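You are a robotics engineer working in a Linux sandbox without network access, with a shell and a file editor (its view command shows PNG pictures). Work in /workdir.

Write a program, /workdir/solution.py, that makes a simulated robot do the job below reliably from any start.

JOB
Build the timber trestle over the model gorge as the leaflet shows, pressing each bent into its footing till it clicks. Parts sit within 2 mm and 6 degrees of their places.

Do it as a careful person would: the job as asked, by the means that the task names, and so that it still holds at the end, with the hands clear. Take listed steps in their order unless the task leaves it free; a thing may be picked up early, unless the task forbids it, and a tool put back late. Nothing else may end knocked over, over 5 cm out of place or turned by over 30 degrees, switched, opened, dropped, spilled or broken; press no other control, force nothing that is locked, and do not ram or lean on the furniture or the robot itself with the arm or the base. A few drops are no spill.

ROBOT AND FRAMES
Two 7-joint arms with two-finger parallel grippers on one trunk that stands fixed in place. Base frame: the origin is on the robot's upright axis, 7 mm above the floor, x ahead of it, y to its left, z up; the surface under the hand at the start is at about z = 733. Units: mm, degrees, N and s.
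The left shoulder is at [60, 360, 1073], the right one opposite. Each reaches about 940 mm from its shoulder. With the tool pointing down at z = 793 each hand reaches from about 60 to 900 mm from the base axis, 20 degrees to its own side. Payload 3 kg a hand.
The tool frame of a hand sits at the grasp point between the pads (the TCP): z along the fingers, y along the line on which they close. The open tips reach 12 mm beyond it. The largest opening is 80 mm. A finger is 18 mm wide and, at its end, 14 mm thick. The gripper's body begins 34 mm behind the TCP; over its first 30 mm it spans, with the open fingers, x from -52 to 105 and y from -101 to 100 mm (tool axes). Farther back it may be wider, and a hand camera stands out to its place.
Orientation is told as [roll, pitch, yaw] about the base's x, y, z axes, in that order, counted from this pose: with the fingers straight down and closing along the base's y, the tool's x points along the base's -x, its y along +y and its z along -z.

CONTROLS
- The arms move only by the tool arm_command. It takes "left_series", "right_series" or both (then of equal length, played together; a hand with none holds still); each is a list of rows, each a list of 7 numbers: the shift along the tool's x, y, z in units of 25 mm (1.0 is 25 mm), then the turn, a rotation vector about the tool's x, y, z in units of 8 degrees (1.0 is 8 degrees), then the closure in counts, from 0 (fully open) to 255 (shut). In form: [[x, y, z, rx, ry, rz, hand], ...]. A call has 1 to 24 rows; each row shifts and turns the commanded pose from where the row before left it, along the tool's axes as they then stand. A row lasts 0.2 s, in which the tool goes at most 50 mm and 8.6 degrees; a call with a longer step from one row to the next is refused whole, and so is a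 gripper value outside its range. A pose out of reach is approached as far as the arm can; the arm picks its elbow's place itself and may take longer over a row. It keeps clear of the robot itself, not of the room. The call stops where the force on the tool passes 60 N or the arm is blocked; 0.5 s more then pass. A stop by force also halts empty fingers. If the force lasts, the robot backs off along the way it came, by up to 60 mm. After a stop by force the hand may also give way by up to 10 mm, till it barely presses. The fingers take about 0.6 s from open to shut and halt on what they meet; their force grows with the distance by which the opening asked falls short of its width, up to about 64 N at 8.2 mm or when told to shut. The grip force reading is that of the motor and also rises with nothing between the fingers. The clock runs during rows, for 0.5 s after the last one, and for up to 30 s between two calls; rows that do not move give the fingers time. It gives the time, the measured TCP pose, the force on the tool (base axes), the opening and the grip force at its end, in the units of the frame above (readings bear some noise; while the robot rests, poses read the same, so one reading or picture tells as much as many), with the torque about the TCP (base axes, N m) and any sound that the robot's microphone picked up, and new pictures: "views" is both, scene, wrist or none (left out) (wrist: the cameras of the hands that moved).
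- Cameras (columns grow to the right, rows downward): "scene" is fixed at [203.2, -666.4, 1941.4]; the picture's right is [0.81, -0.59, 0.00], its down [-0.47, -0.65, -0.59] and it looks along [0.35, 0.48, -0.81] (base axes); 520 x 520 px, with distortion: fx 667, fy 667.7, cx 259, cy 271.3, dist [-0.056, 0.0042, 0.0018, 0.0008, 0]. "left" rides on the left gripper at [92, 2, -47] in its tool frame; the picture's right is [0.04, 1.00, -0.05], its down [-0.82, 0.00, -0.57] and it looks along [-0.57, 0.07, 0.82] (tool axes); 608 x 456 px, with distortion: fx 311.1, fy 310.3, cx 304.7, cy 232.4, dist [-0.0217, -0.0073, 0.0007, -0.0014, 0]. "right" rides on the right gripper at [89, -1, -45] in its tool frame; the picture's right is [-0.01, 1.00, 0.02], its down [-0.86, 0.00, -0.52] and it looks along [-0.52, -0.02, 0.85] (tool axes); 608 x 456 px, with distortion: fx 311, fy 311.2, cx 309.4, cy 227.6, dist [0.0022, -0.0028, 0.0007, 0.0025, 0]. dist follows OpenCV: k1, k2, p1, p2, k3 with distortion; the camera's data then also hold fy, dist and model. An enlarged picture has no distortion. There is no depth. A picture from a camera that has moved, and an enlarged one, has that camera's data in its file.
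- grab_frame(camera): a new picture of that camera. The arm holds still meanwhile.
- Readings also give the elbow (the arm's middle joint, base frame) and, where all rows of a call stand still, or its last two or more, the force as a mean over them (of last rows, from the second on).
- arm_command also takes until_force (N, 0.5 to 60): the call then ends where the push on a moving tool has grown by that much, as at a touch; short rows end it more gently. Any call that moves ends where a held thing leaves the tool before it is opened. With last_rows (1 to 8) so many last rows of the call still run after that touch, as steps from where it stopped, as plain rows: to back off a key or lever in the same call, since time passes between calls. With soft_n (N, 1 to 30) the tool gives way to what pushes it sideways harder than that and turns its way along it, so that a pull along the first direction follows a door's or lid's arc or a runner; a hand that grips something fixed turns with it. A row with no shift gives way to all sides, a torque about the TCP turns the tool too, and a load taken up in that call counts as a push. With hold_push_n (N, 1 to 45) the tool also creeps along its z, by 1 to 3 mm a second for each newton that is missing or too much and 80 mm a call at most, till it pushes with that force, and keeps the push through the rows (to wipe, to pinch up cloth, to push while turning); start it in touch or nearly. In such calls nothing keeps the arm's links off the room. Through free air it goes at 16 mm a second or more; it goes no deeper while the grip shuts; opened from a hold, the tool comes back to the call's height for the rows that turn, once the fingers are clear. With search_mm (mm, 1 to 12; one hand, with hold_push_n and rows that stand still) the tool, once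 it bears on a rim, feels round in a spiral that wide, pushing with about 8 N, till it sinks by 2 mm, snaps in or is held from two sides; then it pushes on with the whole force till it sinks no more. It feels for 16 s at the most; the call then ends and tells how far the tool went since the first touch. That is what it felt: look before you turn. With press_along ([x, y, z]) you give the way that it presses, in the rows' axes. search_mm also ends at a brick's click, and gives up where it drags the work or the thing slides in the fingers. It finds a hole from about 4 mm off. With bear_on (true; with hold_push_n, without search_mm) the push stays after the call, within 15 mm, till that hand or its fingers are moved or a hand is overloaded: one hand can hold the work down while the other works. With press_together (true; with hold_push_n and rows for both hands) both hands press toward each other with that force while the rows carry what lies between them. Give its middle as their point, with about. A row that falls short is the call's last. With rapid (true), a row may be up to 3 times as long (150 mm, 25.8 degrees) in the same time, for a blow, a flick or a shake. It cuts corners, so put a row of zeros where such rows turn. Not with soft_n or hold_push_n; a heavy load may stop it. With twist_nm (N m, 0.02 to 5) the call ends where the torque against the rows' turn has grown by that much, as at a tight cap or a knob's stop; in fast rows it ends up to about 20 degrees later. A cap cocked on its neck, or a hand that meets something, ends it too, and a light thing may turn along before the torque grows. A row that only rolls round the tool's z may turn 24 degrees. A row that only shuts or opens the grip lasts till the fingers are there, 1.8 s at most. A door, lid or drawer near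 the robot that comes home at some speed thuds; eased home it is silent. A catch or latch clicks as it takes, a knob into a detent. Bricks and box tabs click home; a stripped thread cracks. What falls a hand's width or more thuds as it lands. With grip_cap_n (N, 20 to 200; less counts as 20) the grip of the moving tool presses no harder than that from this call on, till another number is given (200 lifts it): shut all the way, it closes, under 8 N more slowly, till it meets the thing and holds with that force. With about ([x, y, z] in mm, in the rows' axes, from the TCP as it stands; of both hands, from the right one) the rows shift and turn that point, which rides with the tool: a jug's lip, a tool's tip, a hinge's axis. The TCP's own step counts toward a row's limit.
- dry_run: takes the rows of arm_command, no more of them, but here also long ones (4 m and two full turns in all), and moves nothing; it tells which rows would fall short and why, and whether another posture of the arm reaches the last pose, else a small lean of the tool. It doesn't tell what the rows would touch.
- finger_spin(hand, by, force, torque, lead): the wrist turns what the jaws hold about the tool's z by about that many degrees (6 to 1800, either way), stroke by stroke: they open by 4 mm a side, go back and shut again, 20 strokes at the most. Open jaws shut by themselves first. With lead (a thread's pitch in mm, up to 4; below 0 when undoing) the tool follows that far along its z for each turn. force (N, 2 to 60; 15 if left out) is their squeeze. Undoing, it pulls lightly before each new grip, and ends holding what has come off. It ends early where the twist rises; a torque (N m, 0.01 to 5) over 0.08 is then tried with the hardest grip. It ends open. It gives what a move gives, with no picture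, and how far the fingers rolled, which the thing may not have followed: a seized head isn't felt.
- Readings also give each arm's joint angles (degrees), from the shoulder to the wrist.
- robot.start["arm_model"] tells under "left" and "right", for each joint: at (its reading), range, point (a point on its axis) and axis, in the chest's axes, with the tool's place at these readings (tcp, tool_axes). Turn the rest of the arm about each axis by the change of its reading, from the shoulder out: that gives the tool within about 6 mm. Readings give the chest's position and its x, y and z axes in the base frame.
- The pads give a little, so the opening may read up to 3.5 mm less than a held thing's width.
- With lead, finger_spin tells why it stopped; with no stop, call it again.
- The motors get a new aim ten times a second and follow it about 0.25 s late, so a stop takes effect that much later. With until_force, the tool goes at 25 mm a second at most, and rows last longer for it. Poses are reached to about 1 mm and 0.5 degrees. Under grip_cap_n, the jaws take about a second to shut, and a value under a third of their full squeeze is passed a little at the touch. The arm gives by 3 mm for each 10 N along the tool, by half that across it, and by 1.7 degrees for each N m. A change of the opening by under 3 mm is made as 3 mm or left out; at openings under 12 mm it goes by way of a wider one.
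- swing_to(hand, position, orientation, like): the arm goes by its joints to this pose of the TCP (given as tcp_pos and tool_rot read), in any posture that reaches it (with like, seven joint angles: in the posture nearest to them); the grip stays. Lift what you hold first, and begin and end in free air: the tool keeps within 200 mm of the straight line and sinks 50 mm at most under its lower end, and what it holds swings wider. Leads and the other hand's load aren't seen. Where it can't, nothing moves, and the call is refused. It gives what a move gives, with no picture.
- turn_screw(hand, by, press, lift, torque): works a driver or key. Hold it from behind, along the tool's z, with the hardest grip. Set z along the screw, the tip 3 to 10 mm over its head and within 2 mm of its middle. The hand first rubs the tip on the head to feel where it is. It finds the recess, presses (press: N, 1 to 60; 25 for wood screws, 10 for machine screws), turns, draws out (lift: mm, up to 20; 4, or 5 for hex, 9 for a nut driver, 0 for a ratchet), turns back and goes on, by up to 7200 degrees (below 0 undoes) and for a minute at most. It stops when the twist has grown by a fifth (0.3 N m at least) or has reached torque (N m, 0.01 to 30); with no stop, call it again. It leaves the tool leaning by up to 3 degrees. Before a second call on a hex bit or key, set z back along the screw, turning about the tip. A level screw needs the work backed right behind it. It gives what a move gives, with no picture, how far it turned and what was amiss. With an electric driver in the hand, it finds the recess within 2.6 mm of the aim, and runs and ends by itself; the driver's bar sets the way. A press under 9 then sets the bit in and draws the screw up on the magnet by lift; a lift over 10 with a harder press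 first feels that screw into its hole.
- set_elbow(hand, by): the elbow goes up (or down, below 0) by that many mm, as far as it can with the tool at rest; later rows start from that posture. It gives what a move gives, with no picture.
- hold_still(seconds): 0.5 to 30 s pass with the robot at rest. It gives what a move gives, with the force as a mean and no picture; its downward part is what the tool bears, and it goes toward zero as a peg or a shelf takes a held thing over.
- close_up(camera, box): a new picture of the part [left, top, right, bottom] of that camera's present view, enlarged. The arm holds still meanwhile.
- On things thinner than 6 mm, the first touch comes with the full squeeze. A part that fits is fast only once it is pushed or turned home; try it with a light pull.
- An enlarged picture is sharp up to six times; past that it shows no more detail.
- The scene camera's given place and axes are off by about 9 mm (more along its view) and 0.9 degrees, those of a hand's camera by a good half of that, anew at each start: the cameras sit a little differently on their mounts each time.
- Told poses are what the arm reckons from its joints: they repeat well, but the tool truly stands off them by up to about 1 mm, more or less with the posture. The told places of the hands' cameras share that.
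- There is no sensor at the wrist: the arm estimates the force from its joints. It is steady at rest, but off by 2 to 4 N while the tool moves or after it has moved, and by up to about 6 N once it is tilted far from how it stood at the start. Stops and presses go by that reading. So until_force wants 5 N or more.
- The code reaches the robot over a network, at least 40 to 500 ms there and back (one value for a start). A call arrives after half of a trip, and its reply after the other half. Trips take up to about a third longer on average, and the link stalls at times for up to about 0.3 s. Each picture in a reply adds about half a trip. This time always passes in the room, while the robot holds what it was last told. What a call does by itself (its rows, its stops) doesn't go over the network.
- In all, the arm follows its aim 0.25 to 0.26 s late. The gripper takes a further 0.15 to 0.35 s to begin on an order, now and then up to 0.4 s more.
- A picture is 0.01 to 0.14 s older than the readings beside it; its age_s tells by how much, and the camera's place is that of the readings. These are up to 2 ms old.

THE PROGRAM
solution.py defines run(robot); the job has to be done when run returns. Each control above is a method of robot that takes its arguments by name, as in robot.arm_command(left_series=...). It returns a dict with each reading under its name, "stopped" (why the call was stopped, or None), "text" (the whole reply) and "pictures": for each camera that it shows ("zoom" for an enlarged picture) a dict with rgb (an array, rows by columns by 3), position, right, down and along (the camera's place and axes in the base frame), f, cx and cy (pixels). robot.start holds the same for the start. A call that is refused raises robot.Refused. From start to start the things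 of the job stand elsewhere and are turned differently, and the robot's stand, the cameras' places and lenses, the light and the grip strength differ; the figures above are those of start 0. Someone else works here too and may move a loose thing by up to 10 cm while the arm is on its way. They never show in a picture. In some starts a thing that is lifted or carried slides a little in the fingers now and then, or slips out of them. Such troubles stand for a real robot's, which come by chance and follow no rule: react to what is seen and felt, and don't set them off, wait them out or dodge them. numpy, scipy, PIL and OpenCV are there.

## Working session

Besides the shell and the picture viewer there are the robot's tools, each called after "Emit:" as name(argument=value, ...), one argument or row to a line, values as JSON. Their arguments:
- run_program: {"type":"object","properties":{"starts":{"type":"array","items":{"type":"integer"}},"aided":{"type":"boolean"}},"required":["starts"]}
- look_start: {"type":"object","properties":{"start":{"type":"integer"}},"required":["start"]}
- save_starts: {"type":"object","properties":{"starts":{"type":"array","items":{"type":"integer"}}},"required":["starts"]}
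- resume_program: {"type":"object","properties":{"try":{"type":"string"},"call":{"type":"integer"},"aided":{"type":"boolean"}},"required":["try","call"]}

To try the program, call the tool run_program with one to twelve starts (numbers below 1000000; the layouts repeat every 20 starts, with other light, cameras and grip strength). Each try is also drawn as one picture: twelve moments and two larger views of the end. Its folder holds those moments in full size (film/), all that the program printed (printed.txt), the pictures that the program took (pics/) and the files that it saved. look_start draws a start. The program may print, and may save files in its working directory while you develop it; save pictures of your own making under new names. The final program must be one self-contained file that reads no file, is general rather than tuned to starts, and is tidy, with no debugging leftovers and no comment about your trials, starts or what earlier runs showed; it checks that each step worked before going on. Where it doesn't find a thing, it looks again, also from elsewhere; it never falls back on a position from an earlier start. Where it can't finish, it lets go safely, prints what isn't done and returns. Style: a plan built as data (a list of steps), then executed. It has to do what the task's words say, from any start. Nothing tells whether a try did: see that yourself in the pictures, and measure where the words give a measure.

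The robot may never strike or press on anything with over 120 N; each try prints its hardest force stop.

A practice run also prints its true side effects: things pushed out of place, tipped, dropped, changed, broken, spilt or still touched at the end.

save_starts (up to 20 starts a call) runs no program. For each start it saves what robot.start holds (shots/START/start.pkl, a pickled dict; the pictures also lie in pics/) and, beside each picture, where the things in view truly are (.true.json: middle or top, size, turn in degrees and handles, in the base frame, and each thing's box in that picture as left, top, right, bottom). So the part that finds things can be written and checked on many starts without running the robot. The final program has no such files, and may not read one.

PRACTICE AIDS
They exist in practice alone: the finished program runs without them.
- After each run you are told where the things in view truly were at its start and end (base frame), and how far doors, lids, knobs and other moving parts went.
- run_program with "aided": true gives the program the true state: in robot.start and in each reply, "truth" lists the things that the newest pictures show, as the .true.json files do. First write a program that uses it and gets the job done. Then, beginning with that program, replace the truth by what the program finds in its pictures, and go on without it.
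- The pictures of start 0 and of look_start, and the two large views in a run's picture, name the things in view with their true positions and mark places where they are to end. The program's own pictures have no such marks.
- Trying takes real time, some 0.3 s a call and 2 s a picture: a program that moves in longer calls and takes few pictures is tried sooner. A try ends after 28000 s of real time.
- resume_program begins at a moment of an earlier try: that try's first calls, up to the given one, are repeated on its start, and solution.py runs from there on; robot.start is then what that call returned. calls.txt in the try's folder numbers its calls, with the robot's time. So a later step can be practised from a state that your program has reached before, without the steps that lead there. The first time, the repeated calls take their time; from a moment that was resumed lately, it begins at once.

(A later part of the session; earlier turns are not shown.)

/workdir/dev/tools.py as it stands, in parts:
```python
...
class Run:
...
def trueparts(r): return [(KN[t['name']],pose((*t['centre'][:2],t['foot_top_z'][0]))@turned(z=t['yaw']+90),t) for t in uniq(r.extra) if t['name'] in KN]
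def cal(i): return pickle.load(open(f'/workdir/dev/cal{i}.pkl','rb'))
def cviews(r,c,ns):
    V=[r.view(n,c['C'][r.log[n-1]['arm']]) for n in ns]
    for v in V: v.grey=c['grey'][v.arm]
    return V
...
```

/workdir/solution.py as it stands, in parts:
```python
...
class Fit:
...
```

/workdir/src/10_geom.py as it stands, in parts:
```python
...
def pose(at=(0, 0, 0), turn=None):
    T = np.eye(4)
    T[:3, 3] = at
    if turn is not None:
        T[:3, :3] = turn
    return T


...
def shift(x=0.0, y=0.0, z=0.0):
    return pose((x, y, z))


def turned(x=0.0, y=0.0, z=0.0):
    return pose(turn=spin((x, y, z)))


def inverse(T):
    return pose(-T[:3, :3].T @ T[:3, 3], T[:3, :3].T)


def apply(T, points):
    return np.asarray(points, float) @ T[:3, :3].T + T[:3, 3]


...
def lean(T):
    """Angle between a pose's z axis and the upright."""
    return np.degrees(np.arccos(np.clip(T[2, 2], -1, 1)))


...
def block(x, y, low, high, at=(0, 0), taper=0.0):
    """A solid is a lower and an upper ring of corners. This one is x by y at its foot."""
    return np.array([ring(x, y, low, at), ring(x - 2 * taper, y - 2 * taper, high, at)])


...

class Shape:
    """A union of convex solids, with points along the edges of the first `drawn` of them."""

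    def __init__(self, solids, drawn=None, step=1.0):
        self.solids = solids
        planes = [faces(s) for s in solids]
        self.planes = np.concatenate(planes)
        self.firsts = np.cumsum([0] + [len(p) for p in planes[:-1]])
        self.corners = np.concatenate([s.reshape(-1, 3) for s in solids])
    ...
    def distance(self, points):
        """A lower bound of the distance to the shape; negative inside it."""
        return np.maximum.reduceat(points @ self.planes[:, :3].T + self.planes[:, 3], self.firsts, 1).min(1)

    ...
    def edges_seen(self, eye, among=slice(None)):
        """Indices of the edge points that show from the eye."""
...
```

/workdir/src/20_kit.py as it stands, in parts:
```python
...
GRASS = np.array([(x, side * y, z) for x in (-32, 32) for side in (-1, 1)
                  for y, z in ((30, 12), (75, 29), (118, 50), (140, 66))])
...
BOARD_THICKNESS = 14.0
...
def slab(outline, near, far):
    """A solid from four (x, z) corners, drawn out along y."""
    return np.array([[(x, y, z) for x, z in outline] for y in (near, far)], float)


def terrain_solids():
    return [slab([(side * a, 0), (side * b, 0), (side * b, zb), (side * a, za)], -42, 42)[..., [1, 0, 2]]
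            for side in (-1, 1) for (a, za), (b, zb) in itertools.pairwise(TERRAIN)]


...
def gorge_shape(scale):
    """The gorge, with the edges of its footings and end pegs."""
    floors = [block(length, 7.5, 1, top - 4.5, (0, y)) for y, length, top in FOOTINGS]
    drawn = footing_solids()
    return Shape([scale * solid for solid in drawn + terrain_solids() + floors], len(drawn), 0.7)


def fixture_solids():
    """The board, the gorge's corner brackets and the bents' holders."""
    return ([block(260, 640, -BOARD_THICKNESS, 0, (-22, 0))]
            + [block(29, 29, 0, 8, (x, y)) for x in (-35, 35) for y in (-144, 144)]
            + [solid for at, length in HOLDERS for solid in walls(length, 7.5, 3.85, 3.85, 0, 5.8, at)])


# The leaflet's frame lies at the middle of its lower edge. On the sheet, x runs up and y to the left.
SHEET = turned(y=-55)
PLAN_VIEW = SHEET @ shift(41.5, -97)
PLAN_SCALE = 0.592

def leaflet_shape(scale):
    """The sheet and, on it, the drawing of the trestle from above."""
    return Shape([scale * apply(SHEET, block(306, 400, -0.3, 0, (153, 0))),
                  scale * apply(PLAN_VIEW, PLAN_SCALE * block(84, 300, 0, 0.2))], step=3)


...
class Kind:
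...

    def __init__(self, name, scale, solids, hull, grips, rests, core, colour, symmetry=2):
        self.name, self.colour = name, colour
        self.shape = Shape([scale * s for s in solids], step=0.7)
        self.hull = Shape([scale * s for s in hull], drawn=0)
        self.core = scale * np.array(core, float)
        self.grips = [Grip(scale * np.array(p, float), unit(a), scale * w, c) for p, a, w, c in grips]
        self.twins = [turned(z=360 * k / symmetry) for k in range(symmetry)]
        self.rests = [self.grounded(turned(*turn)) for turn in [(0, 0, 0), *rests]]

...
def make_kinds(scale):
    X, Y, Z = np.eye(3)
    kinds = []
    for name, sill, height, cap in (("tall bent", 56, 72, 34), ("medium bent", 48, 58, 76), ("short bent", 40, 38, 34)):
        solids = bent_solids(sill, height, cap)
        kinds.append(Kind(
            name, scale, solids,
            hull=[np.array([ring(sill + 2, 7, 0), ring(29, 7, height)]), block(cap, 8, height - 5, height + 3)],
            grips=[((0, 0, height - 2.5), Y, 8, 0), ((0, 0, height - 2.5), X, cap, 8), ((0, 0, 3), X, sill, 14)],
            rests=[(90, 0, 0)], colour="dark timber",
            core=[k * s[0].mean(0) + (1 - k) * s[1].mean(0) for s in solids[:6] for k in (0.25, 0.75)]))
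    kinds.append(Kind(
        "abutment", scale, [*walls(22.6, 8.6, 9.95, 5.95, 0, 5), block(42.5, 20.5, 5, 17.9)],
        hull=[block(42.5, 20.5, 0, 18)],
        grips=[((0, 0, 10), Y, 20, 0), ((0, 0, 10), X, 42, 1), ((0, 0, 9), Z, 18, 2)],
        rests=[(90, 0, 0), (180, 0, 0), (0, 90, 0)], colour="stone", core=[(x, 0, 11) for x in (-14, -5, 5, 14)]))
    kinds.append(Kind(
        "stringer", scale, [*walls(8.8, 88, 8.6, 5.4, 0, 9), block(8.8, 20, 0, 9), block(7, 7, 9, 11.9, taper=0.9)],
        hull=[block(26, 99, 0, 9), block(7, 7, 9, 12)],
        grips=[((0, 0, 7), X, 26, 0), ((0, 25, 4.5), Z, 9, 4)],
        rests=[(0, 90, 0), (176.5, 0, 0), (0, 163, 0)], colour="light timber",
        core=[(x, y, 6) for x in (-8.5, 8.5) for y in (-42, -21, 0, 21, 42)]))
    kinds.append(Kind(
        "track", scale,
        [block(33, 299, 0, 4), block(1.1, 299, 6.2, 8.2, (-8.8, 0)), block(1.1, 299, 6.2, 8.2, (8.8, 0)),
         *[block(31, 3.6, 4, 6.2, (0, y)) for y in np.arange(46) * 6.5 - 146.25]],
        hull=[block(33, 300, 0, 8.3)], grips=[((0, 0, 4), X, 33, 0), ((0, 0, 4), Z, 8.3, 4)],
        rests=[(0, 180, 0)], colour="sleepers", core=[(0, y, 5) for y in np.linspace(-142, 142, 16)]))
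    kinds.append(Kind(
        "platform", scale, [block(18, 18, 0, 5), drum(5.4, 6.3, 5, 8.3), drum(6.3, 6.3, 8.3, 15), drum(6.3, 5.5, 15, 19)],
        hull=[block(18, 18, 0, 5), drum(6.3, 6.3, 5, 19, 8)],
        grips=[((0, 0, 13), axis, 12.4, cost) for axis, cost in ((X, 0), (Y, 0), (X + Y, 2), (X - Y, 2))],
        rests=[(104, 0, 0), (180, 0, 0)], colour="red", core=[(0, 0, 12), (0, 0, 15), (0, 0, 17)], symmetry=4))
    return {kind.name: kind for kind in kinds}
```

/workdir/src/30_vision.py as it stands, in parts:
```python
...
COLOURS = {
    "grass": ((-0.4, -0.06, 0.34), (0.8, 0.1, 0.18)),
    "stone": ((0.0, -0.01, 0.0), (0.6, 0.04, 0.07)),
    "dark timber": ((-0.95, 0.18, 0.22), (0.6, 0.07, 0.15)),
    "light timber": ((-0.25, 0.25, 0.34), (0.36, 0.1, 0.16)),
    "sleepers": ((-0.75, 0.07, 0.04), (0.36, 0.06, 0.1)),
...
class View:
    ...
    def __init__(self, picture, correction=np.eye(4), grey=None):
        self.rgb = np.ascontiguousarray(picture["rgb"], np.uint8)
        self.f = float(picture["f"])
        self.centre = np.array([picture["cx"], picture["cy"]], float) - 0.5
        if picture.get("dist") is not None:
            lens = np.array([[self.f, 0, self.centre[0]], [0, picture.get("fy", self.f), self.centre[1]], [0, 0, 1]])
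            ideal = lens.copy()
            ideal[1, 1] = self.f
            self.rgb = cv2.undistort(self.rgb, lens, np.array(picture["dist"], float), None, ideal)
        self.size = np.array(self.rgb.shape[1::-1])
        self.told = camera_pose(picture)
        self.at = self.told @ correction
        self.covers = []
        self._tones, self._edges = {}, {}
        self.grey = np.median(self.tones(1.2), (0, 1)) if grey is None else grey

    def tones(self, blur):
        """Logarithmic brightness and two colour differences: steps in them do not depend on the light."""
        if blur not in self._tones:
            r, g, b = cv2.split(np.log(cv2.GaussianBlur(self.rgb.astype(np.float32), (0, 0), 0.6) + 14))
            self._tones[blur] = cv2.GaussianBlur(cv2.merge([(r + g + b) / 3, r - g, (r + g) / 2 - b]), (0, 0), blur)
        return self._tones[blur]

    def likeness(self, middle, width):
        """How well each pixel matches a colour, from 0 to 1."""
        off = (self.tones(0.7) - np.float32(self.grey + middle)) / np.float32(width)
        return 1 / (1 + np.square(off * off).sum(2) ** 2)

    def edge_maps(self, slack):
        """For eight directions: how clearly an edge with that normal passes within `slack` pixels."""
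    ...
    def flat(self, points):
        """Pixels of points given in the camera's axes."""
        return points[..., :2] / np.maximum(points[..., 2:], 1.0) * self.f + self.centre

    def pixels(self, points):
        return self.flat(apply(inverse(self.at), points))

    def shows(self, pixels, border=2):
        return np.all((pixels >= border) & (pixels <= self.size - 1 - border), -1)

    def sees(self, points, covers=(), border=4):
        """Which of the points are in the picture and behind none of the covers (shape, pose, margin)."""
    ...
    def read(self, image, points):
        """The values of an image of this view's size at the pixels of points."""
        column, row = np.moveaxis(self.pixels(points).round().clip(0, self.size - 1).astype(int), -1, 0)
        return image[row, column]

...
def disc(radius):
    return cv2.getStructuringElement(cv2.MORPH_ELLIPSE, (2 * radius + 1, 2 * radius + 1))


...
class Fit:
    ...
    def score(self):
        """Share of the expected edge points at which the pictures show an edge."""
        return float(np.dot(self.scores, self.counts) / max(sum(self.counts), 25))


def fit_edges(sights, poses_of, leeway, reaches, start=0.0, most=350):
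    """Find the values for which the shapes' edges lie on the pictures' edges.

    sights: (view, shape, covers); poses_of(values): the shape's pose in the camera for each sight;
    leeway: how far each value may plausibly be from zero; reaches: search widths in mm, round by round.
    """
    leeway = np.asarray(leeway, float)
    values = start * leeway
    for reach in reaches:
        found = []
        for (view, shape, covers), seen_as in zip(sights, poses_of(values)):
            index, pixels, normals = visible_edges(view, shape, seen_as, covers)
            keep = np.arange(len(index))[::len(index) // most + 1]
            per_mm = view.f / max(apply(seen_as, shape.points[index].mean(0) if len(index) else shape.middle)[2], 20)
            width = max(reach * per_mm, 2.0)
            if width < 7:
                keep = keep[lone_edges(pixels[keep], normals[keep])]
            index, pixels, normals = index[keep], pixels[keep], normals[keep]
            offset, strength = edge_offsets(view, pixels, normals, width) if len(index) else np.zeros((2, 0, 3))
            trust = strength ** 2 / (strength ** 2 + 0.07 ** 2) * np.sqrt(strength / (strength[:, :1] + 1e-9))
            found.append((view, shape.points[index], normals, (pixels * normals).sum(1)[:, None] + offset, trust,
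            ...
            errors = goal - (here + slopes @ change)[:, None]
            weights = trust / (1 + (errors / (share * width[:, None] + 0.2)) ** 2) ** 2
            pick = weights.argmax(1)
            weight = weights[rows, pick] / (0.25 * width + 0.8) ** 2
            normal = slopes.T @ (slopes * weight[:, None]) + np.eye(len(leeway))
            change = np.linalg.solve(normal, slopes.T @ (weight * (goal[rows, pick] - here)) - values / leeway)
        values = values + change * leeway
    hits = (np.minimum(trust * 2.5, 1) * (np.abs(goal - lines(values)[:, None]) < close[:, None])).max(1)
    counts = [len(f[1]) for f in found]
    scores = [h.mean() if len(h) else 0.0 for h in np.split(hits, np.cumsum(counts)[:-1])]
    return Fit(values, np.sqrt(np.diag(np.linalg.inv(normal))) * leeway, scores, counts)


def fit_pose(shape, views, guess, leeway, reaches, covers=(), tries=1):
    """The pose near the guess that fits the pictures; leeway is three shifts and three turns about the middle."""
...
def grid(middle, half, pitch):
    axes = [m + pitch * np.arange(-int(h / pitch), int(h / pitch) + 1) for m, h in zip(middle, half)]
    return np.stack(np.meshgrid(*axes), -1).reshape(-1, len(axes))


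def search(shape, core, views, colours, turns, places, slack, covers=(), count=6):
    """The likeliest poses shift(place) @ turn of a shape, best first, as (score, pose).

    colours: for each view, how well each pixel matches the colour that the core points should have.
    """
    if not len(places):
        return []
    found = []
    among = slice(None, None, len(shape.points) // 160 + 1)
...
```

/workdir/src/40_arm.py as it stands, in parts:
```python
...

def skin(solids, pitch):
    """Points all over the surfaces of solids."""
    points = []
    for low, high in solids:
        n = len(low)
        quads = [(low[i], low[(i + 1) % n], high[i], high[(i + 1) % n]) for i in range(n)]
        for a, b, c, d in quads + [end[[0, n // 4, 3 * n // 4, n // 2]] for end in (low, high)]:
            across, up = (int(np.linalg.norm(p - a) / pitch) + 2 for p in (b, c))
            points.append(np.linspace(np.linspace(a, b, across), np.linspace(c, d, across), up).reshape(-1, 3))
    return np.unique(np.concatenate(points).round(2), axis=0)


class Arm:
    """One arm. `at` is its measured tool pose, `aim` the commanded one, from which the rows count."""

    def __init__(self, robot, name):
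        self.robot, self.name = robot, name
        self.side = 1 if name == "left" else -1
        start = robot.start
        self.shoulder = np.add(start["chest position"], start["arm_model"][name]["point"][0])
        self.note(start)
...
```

```bash
cd /workdir && python3 - <<'E'
p='src/20_kit.py';s=open(p).read()
s=s.replace('turned(y=-55)','turned(y=-60)').replace('shift(41.5, -97)','shift(43.6, -95.6)').replace('PLAN_SCALE = 0.592','PLAN_SCALE = 175 / 300\nSHEET_FOOT = 4.3').replace('block(306, 400, -0.3, 0, (153, 0))','block(286.4, 400, -0.3, 0, (143.2, 0))')
open(p,'w').write(s)
p='src/30_vision.py';s=open(p).read()
old=s[s.index("def search("):]
new='''def gather(view, image, places, offsets, layers=0):
    """The mean of an image over the pixels of place + offsets, for each place."""
    to_camera = inverse(view.at)
    x, y, z = (apply(to_camera, places).astype(np.float32).T[:, :, None]
               + (offsets @ to_camera[:3, :3].T).astype(np.float32).T[:, None])
    column, row = (np.clip(p * (view.f / z.clip(1)) + np.float32(c + 0.5), 0, int(n) - 1).astype(np.int32)
                   for p, c, n in zip((x, y), view.centre, view.size))
    return image.take((layers * int(view.size[1]) + row) * int(view.size[0]) + column).mean(1)


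def search(shape, core, colour, views, turns, places, slack, covers=(), count=3):
    """The likeliest poses shift(place) @ turn of a shape whose core points have that colour, best first."""
    colours = [cv2.dilate(view.likeness(*COLOURS[colour]), disc(1)) for view in views]
    centres = places + apply(turns[0], shape.middle)
    seen = np.array([view.sees(centres, covers) for view in views])
    if not seen.any():
        return []
    weights = seen / (seen.sum(0) + 0.15)
    cells = np.unique(np.floor(places[:, :2] / 60), axis=0, return_inverse=True)[1].ravel()
    maps = [view.edge_maps(slack * view.f / np.median(apply(inverse(view.at), centres[shown])[:, 2]))
            if shown.any() else None for view, shown in zip(views, seen)]
    among = slice(None, None, len(shape.points) // 200 + 1)
    found = []
    for turn in turns:
        tint = sum(w * gather(view, image, places, apply(turn, core)) for view, image, w in zip(views, colours, weights))
        for cell in np.unique(cells[tint > 0.45]):
            some = np.flatnonzero((cells == cell) & (tint > 0.45))
            scores = 0.4 * tint[some]
            for view, edges, weight in zip(views, maps, weights[:, some]):
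                if weight.any():
                    seen_as = inverse(view.at) @ pose(places[some].mean(0)) @ turn
                    index = shape.edges_seen(inverse(seen_as)[:3, 3], among)
                    points = apply(seen_as, shape.points[index])
                    along = view.flat(points + shape.along[index] @ seen_as[:3, :3].T) - view.flat(points)
                    layers = np.round(np.arctan2(-along[:, 0], along[:, 1]) * 8 / np.pi).astype(np.int32) % 8
                    scores += weight * gather(view, edges, places[some], apply(turn, shape.points[index]), layers)
            found += [(scores[k], pose(places[some[k]]) @ turn) for k in np.argsort(-scores)[:6]]
    best = []
    for _, T in sorted(found, key=lambda item: -item[0]):
        if len(best) < count and all(np.abs(apply(T - other, shape.corners)).max() > 4 * slack for other in best):
            best.append(T)
    return best


'''
s=s.replace(old,new);open(p,'w').write(s)
E
cat > src/50_site.py <<'E'
# ---------------------------------------------------------------- what is known of the work

@dataclass(eq=False)
class Part:
    kind: Kind
    at: np.ndarray
    score: float = 1.0
    built: bool = False

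    @property
    def middle(self):
        return apply(self.at, self.kind.shape.middle)

    @property
    def corners(self):
        return apply(self.at, self.kind.hull.corners)

    def overlaps(self, other):
        return any(a.kind.hull.distance(apply(inverse(a.at) @ b.at, b.kind.skin)).min() < -1.5
                   or a.kind.hull.distance(apply(inverse(a.at), [b.middle]))[0] < 0
                   for a, b in ((self, other), (other, self)))


class Site:
    """The gorge on its board, the leaflet, the parts, and the heights of whatever else stands about."""

    def __init__(self, at, scale):
        self.at, self.scale = at, scale
        self.kinds = make_kinds(scale)
        self.gorge = gorge_shape(scale)
        self.terrain = Shape([scale * solid for solid in terrain_solids()], drawn=0)
        self.board = Shape([scale * fixture_solids()[0]], drawn=0)
        self.table = at[2, 3] - BOARD_THICKNESS * scale
        self.leaflet = None
        self.parts = []

    def point(self, x, y, z=0.0):
        return apply(self.at, self.scale * np.array([x, y, z], float))

    def off_board(self, spots):
        """How far (x, y) spots lie outside the board; negative on it."""
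        local = apply(inverse(self.at), np.c_[spots, np.zeros(len(spots))])
        return np.maximum(self.board.low - local, local - self.board.high)[:, :2].max(1)

    def covers(self, but=None):
        return [(self.terrain, self.at, 0.5), (self.leaflet, np.eye(4), 0.0),
                *[(part.kind.hull, part.at, 0.3) for part in self.parts if part is not but]]

    def likely_places(self, kind, views, middle, half, lift):
        """Places on the board or the table over which the pictures show the kind's colour."""
        spots = grid(middle[:2], half, 7.5)
        outside = self.off_board(spots)
        places = np.concatenate([np.c_[spots, np.full(len(spots), z)][keep]
                                 for z, keep in ((self.at[2, 3] + kind.raised, outside < 6), (self.table, outside > 0))])
        matches = np.array([view.read(cv2.dilate(cv2.blur(view.likeness(*COLOURS[kind.colour]), (3, 3)),
                                                 disc(round(view.f / 55))), places + lift) > 0.6 for view in views])
        matches &= [view.shows(view.pixels(places + lift)) for view in views]
        places, matches = places[matches.any(0)], matches[:, matches.any(0)]
        seen = np.array([view.sees(places + lift, self.covers()) for view in views])
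        places = places[(seen & matches).sum(0) > 0.7 * seen.sum(0)]
        return (places[:, None] + grid((0, 0, 0), (3, 3, 0), 2.5)).reshape(-1, 3)

    def candidates(self, kind, views, middle, half, rests):
        found = []
        for rest in rests:
            places = self.likely_places(kind, views, middle, half, apply(rest, kind.core.mean(0)) * (0, 0, 1))
            sweep = 360 / len(kind.twins) if rest is kind.rests[0] else 360
            turns = [turned(z=yaw) @ rest for yaw in np.arange(0, sweep, np.degrees(3 / kind.shape.radius))]
            for guess in search(kind.shape, kind.core, kind.colour, views, turns, places, 2, self.covers(), 12):
                turn = np.degrees(2 / kind.shape.radius)
                at, fit = fit_pose(kind.shape, views, guess, (2, 2, 1 + kind.raised, 0.2 * turn, 0.2 * turn, turn),
                                   (3, 2, 1), self.covers())
                found.append(Part(kind, at, fit.score))
        return found


E
python3 - <<'E'
p='/workdir/src/20_kit.py';s=open(p).read()
s=s.replace("colour, symmetry=2):\n        self.name, self.colour = name, colour","colour, symmetry=2, raised=0.0):\n        self.name, self.colour, self.raised = name, colour, scale * raised")
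s=s.replace("        self.core = scale","        self.skin = skin(self.hull.solids, 5)\n        self.core = scale")
s=s.replace('rests=[(0, 180, 0)], colour="sleepers",','rests=[(0, 180, 0)], raised=8, colour="sleepers",')
open(p,'w').write(s)
a=open('/workdir/src/40_arm.py').read();sk=a[a.index('def skin('):a.index('class Arm')]
open('/workdir/src/40_arm.py','w').write(a.replace(sk,''))
g=open('/workdir/src/10_geom.py').read();open('/workdir/src/10_geom.py','w').write(g.replace('class Shape:',sk+'class Shape:'))
E
cat > dev/t10.py <<'E'
exec(open('/workdir/dev/tools.py').read());import time
def leaf(site,v):
    sh=leaflet_shape(1);core=apply(PLAN_VIEW,PLAN_SCALE*GRASS*(1,1,0))
    pl=np.concatenate([grid(site.point(170,0,z-10),(110,180,0),4) for z in range(-16,17,8)])
    cs=search(sh,core,'grass',[v],[turned(z=a) for a in np.arange(-14,15,1.)],pl,3,count=3)
    T,f=max([fit_pose(sh,[v],T,[4,4,6,.1,.3,1],(6,4,3,2),tries=6) for T in cs],key=lambda r:r[1].score)
    e=v.at[:3,3];k=(site.table+SHEET_FOOT-e[2])/(T[2,3]-e[2]);L=pose(e+k*(T[:3,3]-e),T[:3,:3])
    red=[v.read(v.tones(1.2)[...,1]-v.grey[1],apply(T@PLAN_VIEW,PLAN_SCALE*grid((x,y,0),(5,5,0),1))).max() for y in (50,-50) for x in (-29,29)]
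    site.leaflet=Shape([apply(L,k*slab([(-3,-5),(185,-5),(185,249),(143.5,249)],-200,200))],drawn=0)
    return f.score,np.array(red),L,k
if __name__=='__main__':
  for i in map(int,sys.argv[1:]):
    r=Run(i);c=cal(i);site=Site(c['G'],c['s']);V=cviews(r,c,(1,7,8,9,15,16,17,18));t0=time.time()
    sc,red,L,k=leaf(site,V[-1]);print(i,f'leaf {sc:.2f}',red,f'{time.time()-t0:.1f}s')
    TP=trueparts(r)
    for n,kind in site.kinds.items():
        t0=time.time();C=sorted(site.candidates(kind,V,site.point(-20,0),(330,520),kind.rests if n in('abutment','platform') else kind.rests[:1]),key=lambda p:-p.score);A=[]
        for p in C:
            if not any(p.overlaps(q) for q in A): A.append(p)
        def d(p): return min([np.linalg.norm(p.middle-t['centre']) for m,T,t in TP if m==n]+[999])
        print(f'   {n:12}{time.time()-t0:4.1f}s',' '.join(f"{p.score:.2f}({d(p):.0f}{'' if lean(p.at)<10 else ' T%d'%lean(p.at)})" for p in A[:5]),[t['tilt'] for m,T,t in TP if m==n and t['tilt']] or '')
E
(OMP_NUM_THREADS=1 python3 dev/t10.py 40 43 44 > /tmp/a.txt 2>&1 & OMP_NUM_THREADS=1 python3 dev/t10.py 52 54 57 > /tmp/b.txt 2>&1; wait); cat /tmp/a.txt /tmp/b.txt
```

```text
40 leaf 1.00 [0.54 0.11 0.11 0.55] 0.6s
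   tall bent    3.1s 0.65(2) 0.39(143) 0.30(113) 
   medium bent  2.8s 0.81(2) 0.77(3) 0.34(106) 
   short bent   1.8s 0.59(1) 0.55(97) 0.54(1) 0.47(111) 0.37(26) 
   abutment    13.3s 0.81(2) 0.80(1) 0.52(257) 0.40(458 T90) 0.39(74 T89) 
   stringer     2.4s 0.87(1) 0.87(1) 0.82(1) 
   track       18.3s 0.51(2) 
   platform     1.4s 0.86(1) 0.77(1) 
43 leaf 0.98 [0.53 0.11 0.09 0.56] 0.4s
   tall bent    3.4s 0.57(0) 0.35(131) 0.21(131) 
   medium bent  3.2s 0.70(1) 0.47(2) 0.30(124) 
   short bent   2.0s 0.70(1) 0.61(1) 0.46(98) 0.26(443) 0.23(494) 
   abutment    11.4s 0.86(1) 0.69(0 T91) 0.54(112 T92) 0.42(318 T89) 0.30(363 T91) [90]
   stringer     1.7s 0.81(0) 0.81(1) 0.78(0) 
   track       13.1s 0.67(4) 
   platform     1.6s 0.87(1) 0.78(1) 
44 leaf 1.00 [0.53 0.11 0.1  0.56] 0.3s
   tall bent    3.1s 0.61(1) 0.31(419) 0.24(133) 0.23(151) 
   medium bent  2.9s 0.63(10) 0.63(1) 0.33(499) 0.29(136) 
   short bent   1.7s 0.62(2) 0.58(1) 0.43(109) 0.38(110) 0.32(491) 
   abutment     9.5s 0.80(1) 0.75(1 T92) 0.60(212 T93) 0.31(386 T89) 0.21(78 T89) [90]
   stringer     1.5s 0.79(1) 0.77(1) 0.70(1) 
   track       13.2s 0.61(20) 
   platform     1.7s 0.78(1) 0.71(2 T102) [104]
52 leaf 0.97 [0.48 0.09 0.09 0.48] 0.6s
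   tall bent    3.3s 0.69(1) 0.60(118) 0.31(125) 
   medium bent  2.9s 0.83(1) 0.68(1) 0.36(122) 
   short bent   1.7s 0.68(1) 0.56(1) 0.49(43) 0.48(115) 0.45(106) 
   abutment    14.2s 0.75(1) 0.72(2) 0.53(99 T91) 0.36(187 T90) 0.31(242 T90) 
   stringer     1.8s 0.79(1) 0.75(1) 0.74(1) 
   track       18.4s 0.59(18) 
   platform     2.1s 0.76(1) 0.67(2) 0.14(9) 
54 leaf 1.00 [0.65 0.16 0.16 0.67] 0.5s
   tall bent    3.4s 0.61(1) 0.35(139) 0.31(132) 
   medium bent  3.3s 0.64(2) 0.55(2) 0.29(128) 
   short bent   2.1s 0.56(1) 0.49(117) 0.41(2) 0.34(110) 0.32(35) 
   abutment     8.8s 0.84(1) 0.49(145 T91) 0.27(140 T90) 0.27(276 T89) 0.23(109 T89) [24]
   stringer     2.0s 0.86(0) 0.84(0) 0.84(1) 
   track       13.1s 0.58(11) 
   platform     1.7s 0.80(1) 0.66(1 T102) [104]
57 leaf 0.97 [0.49 0.11 0.1  0.51] 0.3s
   tall bent    3.5s 0.47(1) 0.44(114) 0.31(149) 
   medium bent  3.4s 0.63(2) 0.48(1) 0.32(121) 
   short bent   2.4s 0.71(1) 0.38(120) 0.37(1) 0.32(93) 0.27(89) 
   abutment    12.4s 0.75(0) 0.60(1) 0.60(256 T90) 0.37(435 T90) 0.31(427 T90) 
   stringer     2.1s 0.69(1) 0.67(1) 0.47(2) 
   track       13.9s 0.59(1) 
   platform     1.7s 0.70(1) 0.55(0) 
```

```bash
cd /workdir && python3 - <<'E'
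p='src/30_vision.py';s=open(p).read()
old=s[s.index("def gather("):]
new='''class Search:
    """Looks for a shape whose core points have a colour, by rating many poses at once against the pictures."""

    def __init__(self, shape, core, colour, views, covers=()):
        self.shape, self.core, self.views, self.covers = shape, core, views, covers
        self.colours = [cv2.dilate(view.likeness(*COLOURS[colour]), disc(1)) for view in views]
        self.some = np.linspace(0, len(shape.points) - 1, 130).astype(int)

    @staticmethod
    def project(view, poses, points):
        """Camera matrices of the poses, and for each pose the columns, rows and flat indices of the points."""
        lens = np.array([[view.f, 0, view.centre[0]], [0, view.f, view.centre[1]], [0, 0, 1]])
        matrices = np.moveaxis(lens @ inverse(view.at)[:3] @ poses, 1, 0).astype(np.float32, order="C")
        x, y, z = matrices @ np.c_[points, np.ones(len(points))].T.astype(np.float32)
        width, height = view.size.tolist()
        column, row = (np.clip(p / z.clip(1) + 0.5, 0, n - 1) for p, n in ((x, width), (y, height)))
        return matrices, column, row, row.astype(np.int32) * width + column.astype(np.int32)

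    def tint(self, k, poses):
        return self.colours[k].take(self.project(self.views[k], poses, self.core)[3]).mean(1)

    def outline(self, k, poses, slack):
        view, shape, some = self.views[k], self.shape, self.some
        matrices, column, row, index = self.project(view, poses, shape.points[some])
        dx, dy, dz = matrices[..., :3] @ shape.along[some].T.astype(np.float32)
        layer = (np.arctan2(column * dz - dx, dy - row * dz) * (8 / np.pi) + 8.5).astype(np.int32) & 7
        eyes = np.einsum("nji,nj->ni", poses[:, :3, :3], view.at[:3, 3] - poses[:, :3, 3])
        one, two = (eyes @ side.T > (side * shape.points[some]).sum(1) for side in shape.sides[:, some])
        seen = (one ^ two) | (one & ~shape.smooth[some])
        edges = view.edge_maps(slack * view.f / np.median(matrices[2, :, 3]).clip(50))
        return (edges.take(index + layer * edges[0].size) * seen).sum(1) / (seen.sum(1) + 2)

    def rate(self, poses, weights, slack=None):
        scores = np.zeros(len(poses))
        for k, weight in enumerate(weights.T):
            shown = np.flatnonzero(weight)
            for some in np.array_split(shown, len(shown) // 2000 + 1) if len(shown) else ():
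                tint = self.tint(k, poses[some])
                scores[some] += weight[some] * (0.4 * tint + self.outline(k, poses[some], slack) if slack else tint)
        return scores

    def distinct(self, poses, scores, apart, count):
        """Indices of the best poses that differ from all better ones."""
        corners = poses[:, :3] @ np.r_[np.c_[self.shape.low, self.shape.high, self.shape.corners[1]], [[1, 1, 1]]]
        left, best = np.argsort(-scores), []
        while len(left) and len(best) < count:
            best.append(left[0])
            left = left[np.abs(corners[left] - corners[left[0]]).max((1, 2)) > apart]
        return best

    def find(self, turns, places, slack, leeway, count=3):
        """The likeliest poses, best first. They start as shift(place) @ turn and may stray by about the leeway."""
        centres = places + apply(turns[0], self.shape.middle)
        seen = np.array([view.sees(centres, self.covers) for view in self.views]).T
        shares = seen / (seen.sum(1, keepdims=True) + 0.15)
        shifts = np.zeros((len(places), 4, 4))
        shifts[:, :3, 3] = places
        tints = np.array([self.rate(shifts + turn, shares) for turn in turns])
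        order = np.argsort(-tints, axis=None)[:min((tints > 0.4).sum(), 60000)]
        if not len(order):
            return []
        turn, place = np.divmod(order, len(places))
        poses, weights = np.array(turns)[turn] + shifts[place], shares[place]
        keep = self.distinct(poses, self.rate(poses, weights, slack), 2 * slack, 8 * count)
        poses, weights = poses[keep], weights[keep]
        random, brood = np.random.default_rng(0), 50
        for share in (1, 0.8, 0.6, 0.45, 0.3):
            steps = random.normal(size=(len(poses) * brood, 6)) * leeway * share
            steps[::brood] = 0
            trials = np.repeat(poses @ pose(self.shape.middle), brood, 0)
            trials[:, :3, 3] += steps[:, :3]
            trials[:, :3, :3] = Rotation.from_rotvec(steps[:, 3:], degrees=True).as_matrix() @ trials[:, :3, :3]
            trials = trials @ pose(-self.shape.middle)
            scores = self.rate(trials, np.repeat(weights, brood, 0), slack * (1 if share > 0.7 else 0.45))
            pick = scores.reshape(-1, brood).argmax(1) + brood * np.arange(len(poses))
            poses, scores = trials[pick], scores[pick]
        return list(poses[self.distinct(poses, scores, 1.5 * slack, count)])


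'''
s=s.replace(old,new)
s=s.replace('''    counts = [len(f[1]) for f in found]
    scores = [h.mean() if len(h) else 0.0 for h in np.split(hits, np.cumsum(counts)[:-1])]
''','''    scores = [h.mean() if len(h) else 0.0 for h in np.split(hits, np.cumsum([len(f[1]) for f in found])[:-1])]
''')
s=s.replace('''        found = []
        for (view, shape, covers), seen_as''','''        found, counts = [], []
        for (view, shape, covers), seen_as''')
s=s.replace('''            keep = np.arange(len(index))[::len''','''            counts.append(len(index))
            keep = np.arange(len(index))[::len''')
s=s.replace('''        return float(np.dot(self.scores, self.counts) / max(sum(self.counts), 25))
''','''        return float(np.dot(self.scores, self.counts) / max(sum(self.counts), 25))

    @property
    def evidence(self):
        """Of two fits to the same pictures, the one that explains more edges has more of this."""
        return (self.score - 0.3) * sum(self.counts)
''')
s=s.replace('''        off = (self.tones(0.7) - np.float32(self.grey + middle)) / np.float32(width)
        return 1 / (1 + np.square(off * off).sum(2) ** 2)
''','''        if middle not in self._likeness:
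            off = (self.tones(0.7) - np.float32(self.grey + middle)) / np.float32(width)
            self._likeness[middle] = 1 / (1 + np.square(off * off).sum(2) ** 2)
        return self._likeness[middle]
''').replace("self._tones, self._edges = {}, {}","self._tones, self._edges, self._likeness = {}, {}, {}")
open(p,'w').write(s)
p='/workdir/src/20_kit.py';s=open(p).read()
s=s.replace("symmetry=2, raised=0.0):","symmetry=2, raised=0.0, sketch=None):")
s=s.replace("        self.hull = Shape(","        self.sketch = Shape([scale * s for s in sketch or solids])\n        self.hull = Shape(")
s=s.replace('rests=[(90, 0, 0)], colour="dark timber",','rests=[(90, 0, 0)], sketch=solids[:6], colour="dark timber",')
s=s.replace('''core=[k * s[0].mean(0) + (1 - k) * s[1].mean(0) for s in solids[:6] for k in (0.25, 0.75)]))''','''core=[*[k * s[0].mean(0) + (1 - k) * s[1].mean(0) for s in solids[2:6] for k in (0.25, 0.75)],
                  *[(k * (length - 6), 0, z) for length, z in ((sill, 3), (cap, height - 2)) for k in (-0.5, -0.3, 0.3, 0.5)]]))''')
s=s.replace('''colour="sleepers", core=[(0, y, 5) for y in np.linspace(-142, 142, 16)]))''','''sketch=[block(32, 299, 0, 6)], colour="sleepers",
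        core=[(x, side * y, 5) for side in (-1, 1) for x in (-4, 4) for y in (40, 110, 140, 146)]))''')
s=s.replace('''colour="stone", core=[(x, 0, 11) for x in (-14, -5, 5, 14)]))''','''sketch=[block(42.5, 20.5, 0, 18)], colour="stone",
        core=[(x, y, z) for x in (-16, 16) for y in (-5, 5) for z in (5, 13)]))''')
open(p,'w').write(s)
p='/workdir/src/50_site.py';s=open(p).read()
s=s[:s.index("    def likely_places(")]+'''    def coloured(self, colour, views, points):
        """Which of the points show the colour in most of the pictures that have them in sight."""
        matches = np.array([view.shows(view.pixels(points)) & (view.read(cv2.dilate(
            cv2.blur(view.likeness(*COLOURS[colour]), (3, 3)), disc(round(view.f / 80))), points) > 0.55) for view in views])
        some = np.flatnonzero(matches.any(0))
        seen = np.array([view.sees(points[some], self.covers()) for view in views])
        return some[(seen & matches[:, some]).sum(0) > np.maximum(0.7 * seen.sum(0), min(1, len(views) - 1))]

    def fitted(self, kind, views, guesses, leeway):
        """Parts fitted to the pictures from the guesses, but for those that lie inside something else."""
        parts = []
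        for guess in guesses:
            at, fit = fit_pose(kind.shape, views, guess, leeway, (2.5, 1.5, 1, 0.7), self.covers())
            inside = min(shape.distance(apply(inverse(self.at) @ at, kind.skin)).min() for shape in (self.gorge, self.board))
            if inside > -4 and fit.score > 0.33:
                parts.append(Part(kind, at, fit))
        return parts

    def resting(self, kind, views, middle, half, rests):
        """Parts of a kind that may be lying flat on the board or the table."""
        spots = grid(middle[:2], half, 4)
        outside = self.off_board(spots)
        places = np.concatenate([np.c_[spots, np.full(len(spots), z)][keep]
                                 for z, keep in ((self.at[2, 3] + kind.raised, outside < 4), (self.table, outside > 0))])
        search = Search(kind.sketch, kind.core, kind.colour, views, self.covers())
        turn = np.degrees(2 / kind.shape.radius)
        guesses = []
        for rest in rests:
            some = self.coloured(kind.colour, views, places + apply(rest, kind.core.mean(0)) * (0, 0, 1))
            sweep = 360 / len(kind.twins) if rest is kind.rests[0] else 360
            turns = [turned(z=yaw) @ rest for yaw in np.arange(0, sweep, 2 * turn)]
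            guesses += search.find(turns, places[some], 2.5, (2, 2, kind.raised / 3, 0, 0, turn), 10)
        return self.fitted(kind, views, guesses, (2, 2, 1 + kind.raised / 3, 0.2 * turn, 0.2 * turn, turn))

    def leaning(self, kind, views, middle, half):
        """Parts of a kind that may be lying any way round, on whatever they have come to rest."""
        points = grid((*middle[:2], self.table + 60), (*half, 58), 5)
        points = points[self.coloured(kind.colour, views, points)]
        points = points[self.board.distance(apply(inverse(self.at), points)) > 2]
        turn = np.degrees(2 / kind.shape.radius)
        turns = [pose(turn=R) @ pose(-kind.core.mean(0)) for R in Rotation.random(2500, random_state=0).as_matrix()]
        points = np.random.default_rng(0).permutation(points)[:400]
        search = Search(kind.sketch, kind.core, kind.colour, views, self.covers())
        return self.fitted(kind, views, search.find(turns, points, 3, (2, 2, 3, 6, 6, 6), 8), (2, 2, 3, turn, turn, turn))


'''
s=s.replace("    score: float = 1.0\n","    fit: Fit = None\n")
open(p,'w').write(s)
p='/workdir/dev/t10.py';s=open(p).read()
s=s.replace("cs=search(sh,core,'grass',[v],[turned(z=a) for a in np.arange(-14,15,1.)],pl,3,count=3)","cs=Search(sh,core,'grass',[v]).find([turned(z=a) for a in np.arange(-14,15,2.)],pl,4,(3,3,4,0,0,1),2)").replace("(110,180,0),4)","(110,180,0),6)")
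s=s.replace("site.candidates(kind,V,site.point(-20,0),(330,520),kind.rests if n in('abutment','platform') else kind.rests[:1]),key=lambda p:-p.score)","site.resting(kind,V,site.point(-20,0),(330,520),kind.rests if n in('abutment','platform') else kind.rests[:1])+(site.leaning(kind,V,site.point(-20,0),(330,520)) if i==54 and n=='abutment' else []),key=lambda p:-p.fit.evidence)").replace("{p.score:.2f}(","{p.fit.score:.2f}/{p.fit.evidence:.0f}(")
open(p,'w').write(s)
E
(OMP_NUM_THREADS=1 python3 dev/t10.py 40 43 44 > /tmp/a.txt 2>&1 & OMP_NUM_THREADS=1 python3 dev/t10.py 52 54 57 > /tmp/b.txt 2>&1; wait); cat /tmp/a.txt /tmp/b.txt
```

```text
40 leaf 1.00 [0.54 0.11 0.11 0.55] 0.2s
   tall bent    2.5s 0.63/1905(2) 
   medium bent  2.0s 0.76/2200(3) 0.82/2115(2) 
   short bent   1.3s 0.64/589(1) 0.46/444(96) 0.34/96(118) 
   abutment     6.1s 0.79/912(1) 0.82/895(2) 0.51/239(262 T89) 0.80/170(142 T92) 0.36/26(80 T89) 
   stringer     1.9s 0.88/2948(1) 0.85/2408(1) 0.81/1962(1) 
   track       15.8s 0.61/11952(16) 0.53/8559(4) 
   platform     1.1s 0.86/316(1) 
43 leaf 0.98 [0.53 0.11 0.09 0.56] 0.2s
   tall bent    3.1s 0.61/1994(0) 
   medium bent  2.6s 0.71/2368(1) 0.70/2348(1) 
   short bent   1.9s 0.70/1046(1) 0.44/469(100) 
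   abutment     7.4s 0.86/894(1) 0.69/747(0 T91) 0.50/345(125 T88) 0.44/69(64 T89) 0.38/15(298 T89) [90]
   stringer     1.9s 0.76/2072(0) 0.76/1607(0) 0.80/1521(1) 
   track       15.1s 0.67/14814(7) 
   platform     1.6s 0.86/425(1) 0.77/239(1) 
44 leaf 1.00 [0.53 0.11 0.1  0.56] 0.2s
   tall bent    2.6s 0.63/1963(1) 0.46/905(156) 
   medium bent  2.1s 0.66/1886(4) 0.62/1635(1) 
   short bent   1.5s 0.65/815(2) 
   abutment     5.6s 0.75/853(1 T92) 0.80/784(1) 0.61/417(203 T92) [90]
   stringer     1.6s 0.76/1628(1) 0.72/1261(1) 0.73/1112(1) 
   track       15.2s 0.61/9331(4) 0.58/8387(7) 0.53/7393(14) 
   platform     1.7s 0.78/316(1) 0.70/308(2 T102) [104]
52 leaf 0.96 [0.48 0.09 0.09 0.48] 0.2s
   tall bent    2.8s 0.70/2740(1) 
   medium bent  2.1s 0.72/1883(1) 0.81/1521(1) 
   short bent   1.5s 0.66/526(0) 0.44/406(109) 0.35/89(98) 
   abutment     7.2s 0.76/1162(1) 0.71/780(2) 0.37/182(108 T177) 0.45/73(226 T87) 0.41/28(251 T89) 
   stringer     1.9s 0.73/2176(1) 0.75/1812(1) 0.76/1775(1) 
   track       15.8s 0.63/13069(2) 
   platform     2.1s 0.74/308(0) 0.62/304(2) 
54 leaf 1.00 [0.65 0.16 0.16 0.67] 0.2s
   tall bent    3.4s 0.66/2743(1) 
   medium bent  2.9s 0.68/3090(2) 0.67/2353(2) 
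   short bent   2.0s 0.38/206(2) 
   abutment    11.4s 0.84/799(1) 0.55/431(85 T47) 0.53/379(132 T91) 0.60/156(131) 0.38/12(152 T90) [24]
   stringer     1.9s 0.80/2335(1) 0.84/2015(0) 0.84/1887(0) 
   track       14.8s 0.66/15017(30) 
   platform     1.9s 0.66/356(1 T102) 0.78/261(1) [104]
57 leaf 0.96 [0.49 0.11 0.1  0.51] 0.2s
   tall bent    3.6s 0.49/1734(1) 
   medium bent  3.3s 0.63/2560(2) 0.61/1941(1) 
   short bent   2.2s 0.74/1112(1) 0.37/312(127) 
   abutment     8.6s 0.76/618(0) 0.54/584(0 T89) 0.60/504(246 T90) 0.41/133(96) 0.41/85(74 T90) 
   stringer     1.8s 0.62/1510(1) 0.69/1406(1) 0.65/1196(1) 
   track       17.7s 0.57/11636(6) 
   platform     1.9s 0.73/334(1) 0.67/258(1) 
```

```bash
cd /workdir
cat dev/e5.py | head -70; cut -c1-210 runs/008_start2/printed.txt | tail -22
```

```text
def run(robot):
    x=X(robot); h='left'; s=0.9826
    cmd={}
    def go(p,rpy,g=255,step=40,**kw):
        p0,Ra=cmd.get(0) or x.pose(h);p=np.array(p,float);R=rpy2R(rpy)
        rv=Rot.from_matrix(Ra.T@R).as_rotvec(degrees=True)
        n=int(max(1,np.ceil(np.linalg.norm(p-p0)/step),np.ceil(np.linalg.norm(rv)/8)))
        rows=[];Rc=Ra;dR=Rot.from_rotvec(rv/n,degrees=True).as_matrix()
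        for i in range(n):
            rows.append([*map(float,Rc.T@(p-p0)/n/25),*map(float,rv/n/8),g]);Rc=Rc@dR
        r=x.upd(robot.arm_command(left_series=rows,**kw));q=x.pose(h)[0]
        if r['stopped']: d=(p-p0)/np.linalg.norm(p-p0);p=p0+d*((q-p0)@d)
        cmd[0]=(p,R);return r
    top=756.2+72*s
    go([599.7,165.2,top+40],[0,0,14],180);go([599.7,165.2,top+1],[0,0,14],180,10)
    go([599.7,165.2,top+1],[0,0,14]);go([599.7,165.2,top+85],[0,0,14],step=15)
    G=np.array([663.4,-10.2,773.4+72*s])
    go([G[0],G[1],top+85],[0,0,-2.5]);go(G+[0,0,10],[0,0,-2.5])
    for dx,dy,da in ((0,0,0),(0,1,0),(0,-1,0),(0,1.8,0),(0,-1.8,0),(1,0,0),(-1,0,0),(1.8,0,0),(-1.8,0,0),(0,0,2),(0,0,-2),(0,0,0)):
        r=go(G+[dx,dy,2],[0,0,-2.5+da]);a=np.round(x.pose(h)[0]-G,1),r[h+'_tool_rot']
        r=go(G+[dx,dy,-6],[0,0,-2.5+da],step=1,until_force=6)
        print((dx,dy,da),a,'->',np.round(x.pose(h)[0]-G,1),r[h+'_tool_rot'],r[h+'_force'],'heard' in r['text'])
        go(G+[dx,dy,3],[0,0,-2.5+da])
    for z in np.arange(-2,-16,-1.):
        r=go(G+[0,0,z],[0,0,-2.5]);print(z,np.round(x.pose(h)[0]-G,1),r[h+'_tool_rot'],r[h+'_force'],r.get('heard'),r['stopped'])
        if r[h+'_force'][2]>45: break
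(0, -1.8, 0) (array([-0.6, -2.4,  1.6]), [-0.1, -0.1, -2.3]) -> [ 0.4 -2.6  0.4] [-0.1, -0.1, -2.3] [0.9, 1.4, 0.8] False
(1, 0, 0) (array([ 0.7, -0.5,  1.4]), [-0.2, -0.1, -2.3]) -> [ 0.5 -0.5 -2.2] [-0.2, -0.1, -2.3] [0.7, -0.9, 1.3] False
(-1, 0, 0) (array([-0.6,  0.1,  1.6]), [-0.2, -0.1, -2.3]) -> [-0.6 -0.2 -2.5] [-0.2, -0.1, -2.3] [0.4, 0.7, 1.1] False
(1.8, 0, 0) (array([ 2. , -0.3,  1.4]), [-0.1, -0.1, -2.3]) -> [ 2.4 -0.8  0.2] [-0.1, -0.1, -2.3] [0.6, -0.8, 2.9] False
(-1.8, 0, 0) (array([-1.5, -0.2,  1.9]), [-0.2, -0.1, -2.3]) -> [-1.1 -0.3 -2.3] [-0.1, -0.2, -2.3] [1.0, 1.0, 1.1] False
(0, 0, 2) (array([ 0.2, -0.3,  1.6]), [0.0, 0.0, -0.6]) -> [ 0.3 -0.4 -0.3] [0.0, 0.0, -0.6] [-0.5, 1.0, 2.0] False
(0, 0, -2) (array([-0.2, -0.5,  2. ]), [0.0, 0.0, -4.7]) -> [ 0.  -0.7 -0.1] [0.0, 0.0, -4.6] [-0.9, 0.1, 1.2] False
(0, 0, 0) (array([ 0.2, -0.5,  1.6]), [0.1, 0.0, -2.8]) -> [ 0.  -0.8 -2.3] [0.0, 0.0, -2.8] [0.3, 0.6, 1.4] False
-2.0 [ 0.2 -0.5 -2. ] [0.1, 0.1, -2.8] [0.5, 1.2, 1.0] None None
-3.0 [ 0.2 -0.5 -2.4] [0.0, 0.0, -2.8] [0.6, 1.5, 2.9] None None
-4.0 [ 0.2 -0.6 -2.4] [0.1, 0.1, -2.8] [0.1, 1.8, 5.4] None None
-5.0 [ 0.3 -0.7 -2.5] [0.1, 0.1, -2.8] [-0.3, 2.0, 6.9] None None
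-6.0 [ 0.3 -0.9 -2.5] [0.1, 0.1, -2.8] [-0.9, 2.6, 8.7] None None
-7.0 [ 0.1 -0.8 -2.5] [0.0, -0.1, -2.8] [-0.2, 2.4, 10.2] None None
-8.0 [ 0.4 -1.  -2.5] [0.1, 0.1, -2.8] [-1.8, 2.9, 12.5] None None
-9.0 [ 0.1 -0.9 -2.6] [0.1, 0.0, -2.8] [-1.7, 2.9, 14.4] None None
-10.0 [ 0.1 -1.  -2.6] [0.1, 0.0, -2.8] [-1.4, 2.6, 13.9] None None
-11.0 [ 0.2 -1.  -2.6] [0.0, 0.0, -2.8] [-2.6, 3.2, 17.5] None None
-12.0 [ 0.3 -1.1 -2.6] [0.0, 0.1, -2.8] [-3.6, 2.5, 19.0] None None
-13.0 [ 0.4 -1.1 -2.6] [0.0, 0.1, -2.8] [-3.5, 2.4, 19.0] None None
-14.0 [ 0.5 -1.2 -2.7] [0.0, 0.1, -2.8] [-4.1, 2.5, 20.8] None None
-15.0 [ 0.8 -1.7 -2.8] [-0.1, 0.1, -2.8] [-4.3, 2.7, 21.6] None None
```

```bash
cd /workdir && cat dev/e4.py | tail -25; cut -c1-330 runs/007_start2/printed.txt | tail -42
```

```text
def run(robot):
    x=X(robot); h='left'; s=0.9826
    def show(r): print('  ',r['stopped'],r[h+'_tcp_pos'],r[h+'_tool_rot'],'F',r[h+'_force'],r[h+'_width'],r[h+'_finger_force'],[l for l in r['text'].split('\n') if not l.startswith(('left_','right_','chest','time_s','left j'))]);return x.upd(r)
    x.move('right',[450,-450,1050])
    top=756.2+72*s
    x.move(h,[599.7,165.2,top+40],[0,0,14],grip=180); x.move(h,[599.7,165.2,top+20],[0,0,14])
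    show(x.move(h,[599.7,165.2,top+0],[0,0,14],step=5))
    show(x.move(h,grip=255,pad=3))
    show(x.move(h,[599.7,165.2,top+85],step=15))
    x.shot('in0',h,[0,0,608,456])
    G=np.array([663.4,-10.2,772.4+72*s])
    x.move(h,[G[0],G[1],top+85],[0,0,-2.5])
    x.move(h,G+[0,0,15],[0,0,-2.5],step=15);show(x.move(h,G+[0,0,10],[0,0,-2.5]))
    for i in range(7): show(robot.arm_command(left_series=[[0,0,1/25,0,0,0,255]]))
    x.shot('in1',h,[0,0,608,456]); x.zoom('in2',h,G-[0,0,30],110); x.zoom('in3',h,G-[10,0,70],70)
    x.aim('right',G-[0,0,45],330,[0,-20,75]); x.zoom('side','right',G-[0,0,40],130)
    show(robot.arm_command(left_series=[[0,0,1/25,0,0,0,255]]*9,until_force=6))
    x.zoom('side1','right',G-[0,0,55],80)
    show(robot.arm_command(left_series=[[0,0,0,0,0,0,255]]*5,hold_push_n=25,search_mm=2))
    x.zoom('side2','right',G-[0,0,55],80)
    show(robot.arm_command(left_series=[[0,0,0,0,0,0,255]]*8,hold_push_n=42))
    x.zoom('side3','right',G-[0,0,55],80)
    show(robot.arm_command(left_series=[[0,0,0,0,0,0,180]]*3))
    show(robot.arm_command(left_series=[[0,0,-.5,0,0,0,180]]*3))
    x.zoom('side4','right',G-[0,0,40],130)
   None [600.0, 165.6, 826.5] [0.3, 0.0, 14.2] F [-1.6, -0.3, 3.7] 23.8 0.0 []
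   None [600.0, 165.6, 826.7] [0.3, -0.1, 14.2] F [-1.5, -0.2, 3.7] 6.8 46.2 []
   None [599.5, 165.6, 911.8] [0.3, 0.0, 14.2] F [-0.6, 0.1, 0.6] 6.8 45.6 []
   None [663.3, -10.9, 852.2] [0.2, 0.2, -2.9] F [-1.1, 1.0, 1.7] 6.8 45.7 []
   None [663.4, -11.0, 851.4] [0.2, 0.2, -2.9] F [-0.5, -0.7, 0.8] 6.8 46.4 []
   None [663.6, -10.8, 850.2] [0.2, 0.2, -2.9] F [-0.3, -0.4, 0.5] 6.8 46.3 []
   None [663.4, -10.7, 849.3] [0.2, 0.2, -2.9] F [-1.7, 0.0, 1.1] 6.8 46.0 []
   None [663.2, -10.6, 848.2] [0.2, 0.2, -2.9] F [-1.8, 0.0, 1.4] 6.8 46.1 []
   None [663.3, -10.7, 847.1] [0.2, 0.2, -2.9] F [-1.2, -0.6, 2.1] 6.8 45.5 []
   None [663.2, -10.7, 846.3] [0.2, 0.2, -2.9] F [-0.4, 0.5, 1.5] 6.8 45.6 []
   None [663.4, -10.7, 845.3] [0.2, 0.2, -2.9] F [-0.1, 0.2, 1.8] 6.8 45.4 []
   stopped in row 7 (left hand): the force on the tool changed by as much as was asked; the commanded pose now lies on the row's line, as far along as the tool got [663.6, -10.8, 839.9] [0.2, 0.1, -2.9] F [1.3, 1.0, 2.1] 6.8 46.1 ["stopped in row 7 (left hand): the force on the tool changed by as much as was asked; the commanded
   None [662.8, -9.9, 839.1] [-0.1, -0.3, -3.6] F [3.2, -2.4, 9.1] 6.8 46.0 ['the left tool went since the first touch: [-1.2, 1.1, -0.6]']
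   None [664.0, -11.1, 837.6] [-0.3, -0.8, -2.5] F [-7.4, 5.3, 41.1] 6.8 45.4 ['heard: snap']
   None [664.5, -11.5, 837.6] [-0.3, -0.9, -2.6] F [-1.1, 1.2, 1.3] 23.9 0.0 []
   None [661.0, -7.9, 851.0] [0.3, 0.4, -2.5] F [0.4, -0.7, 1.3] 23.9 0.1 []
```

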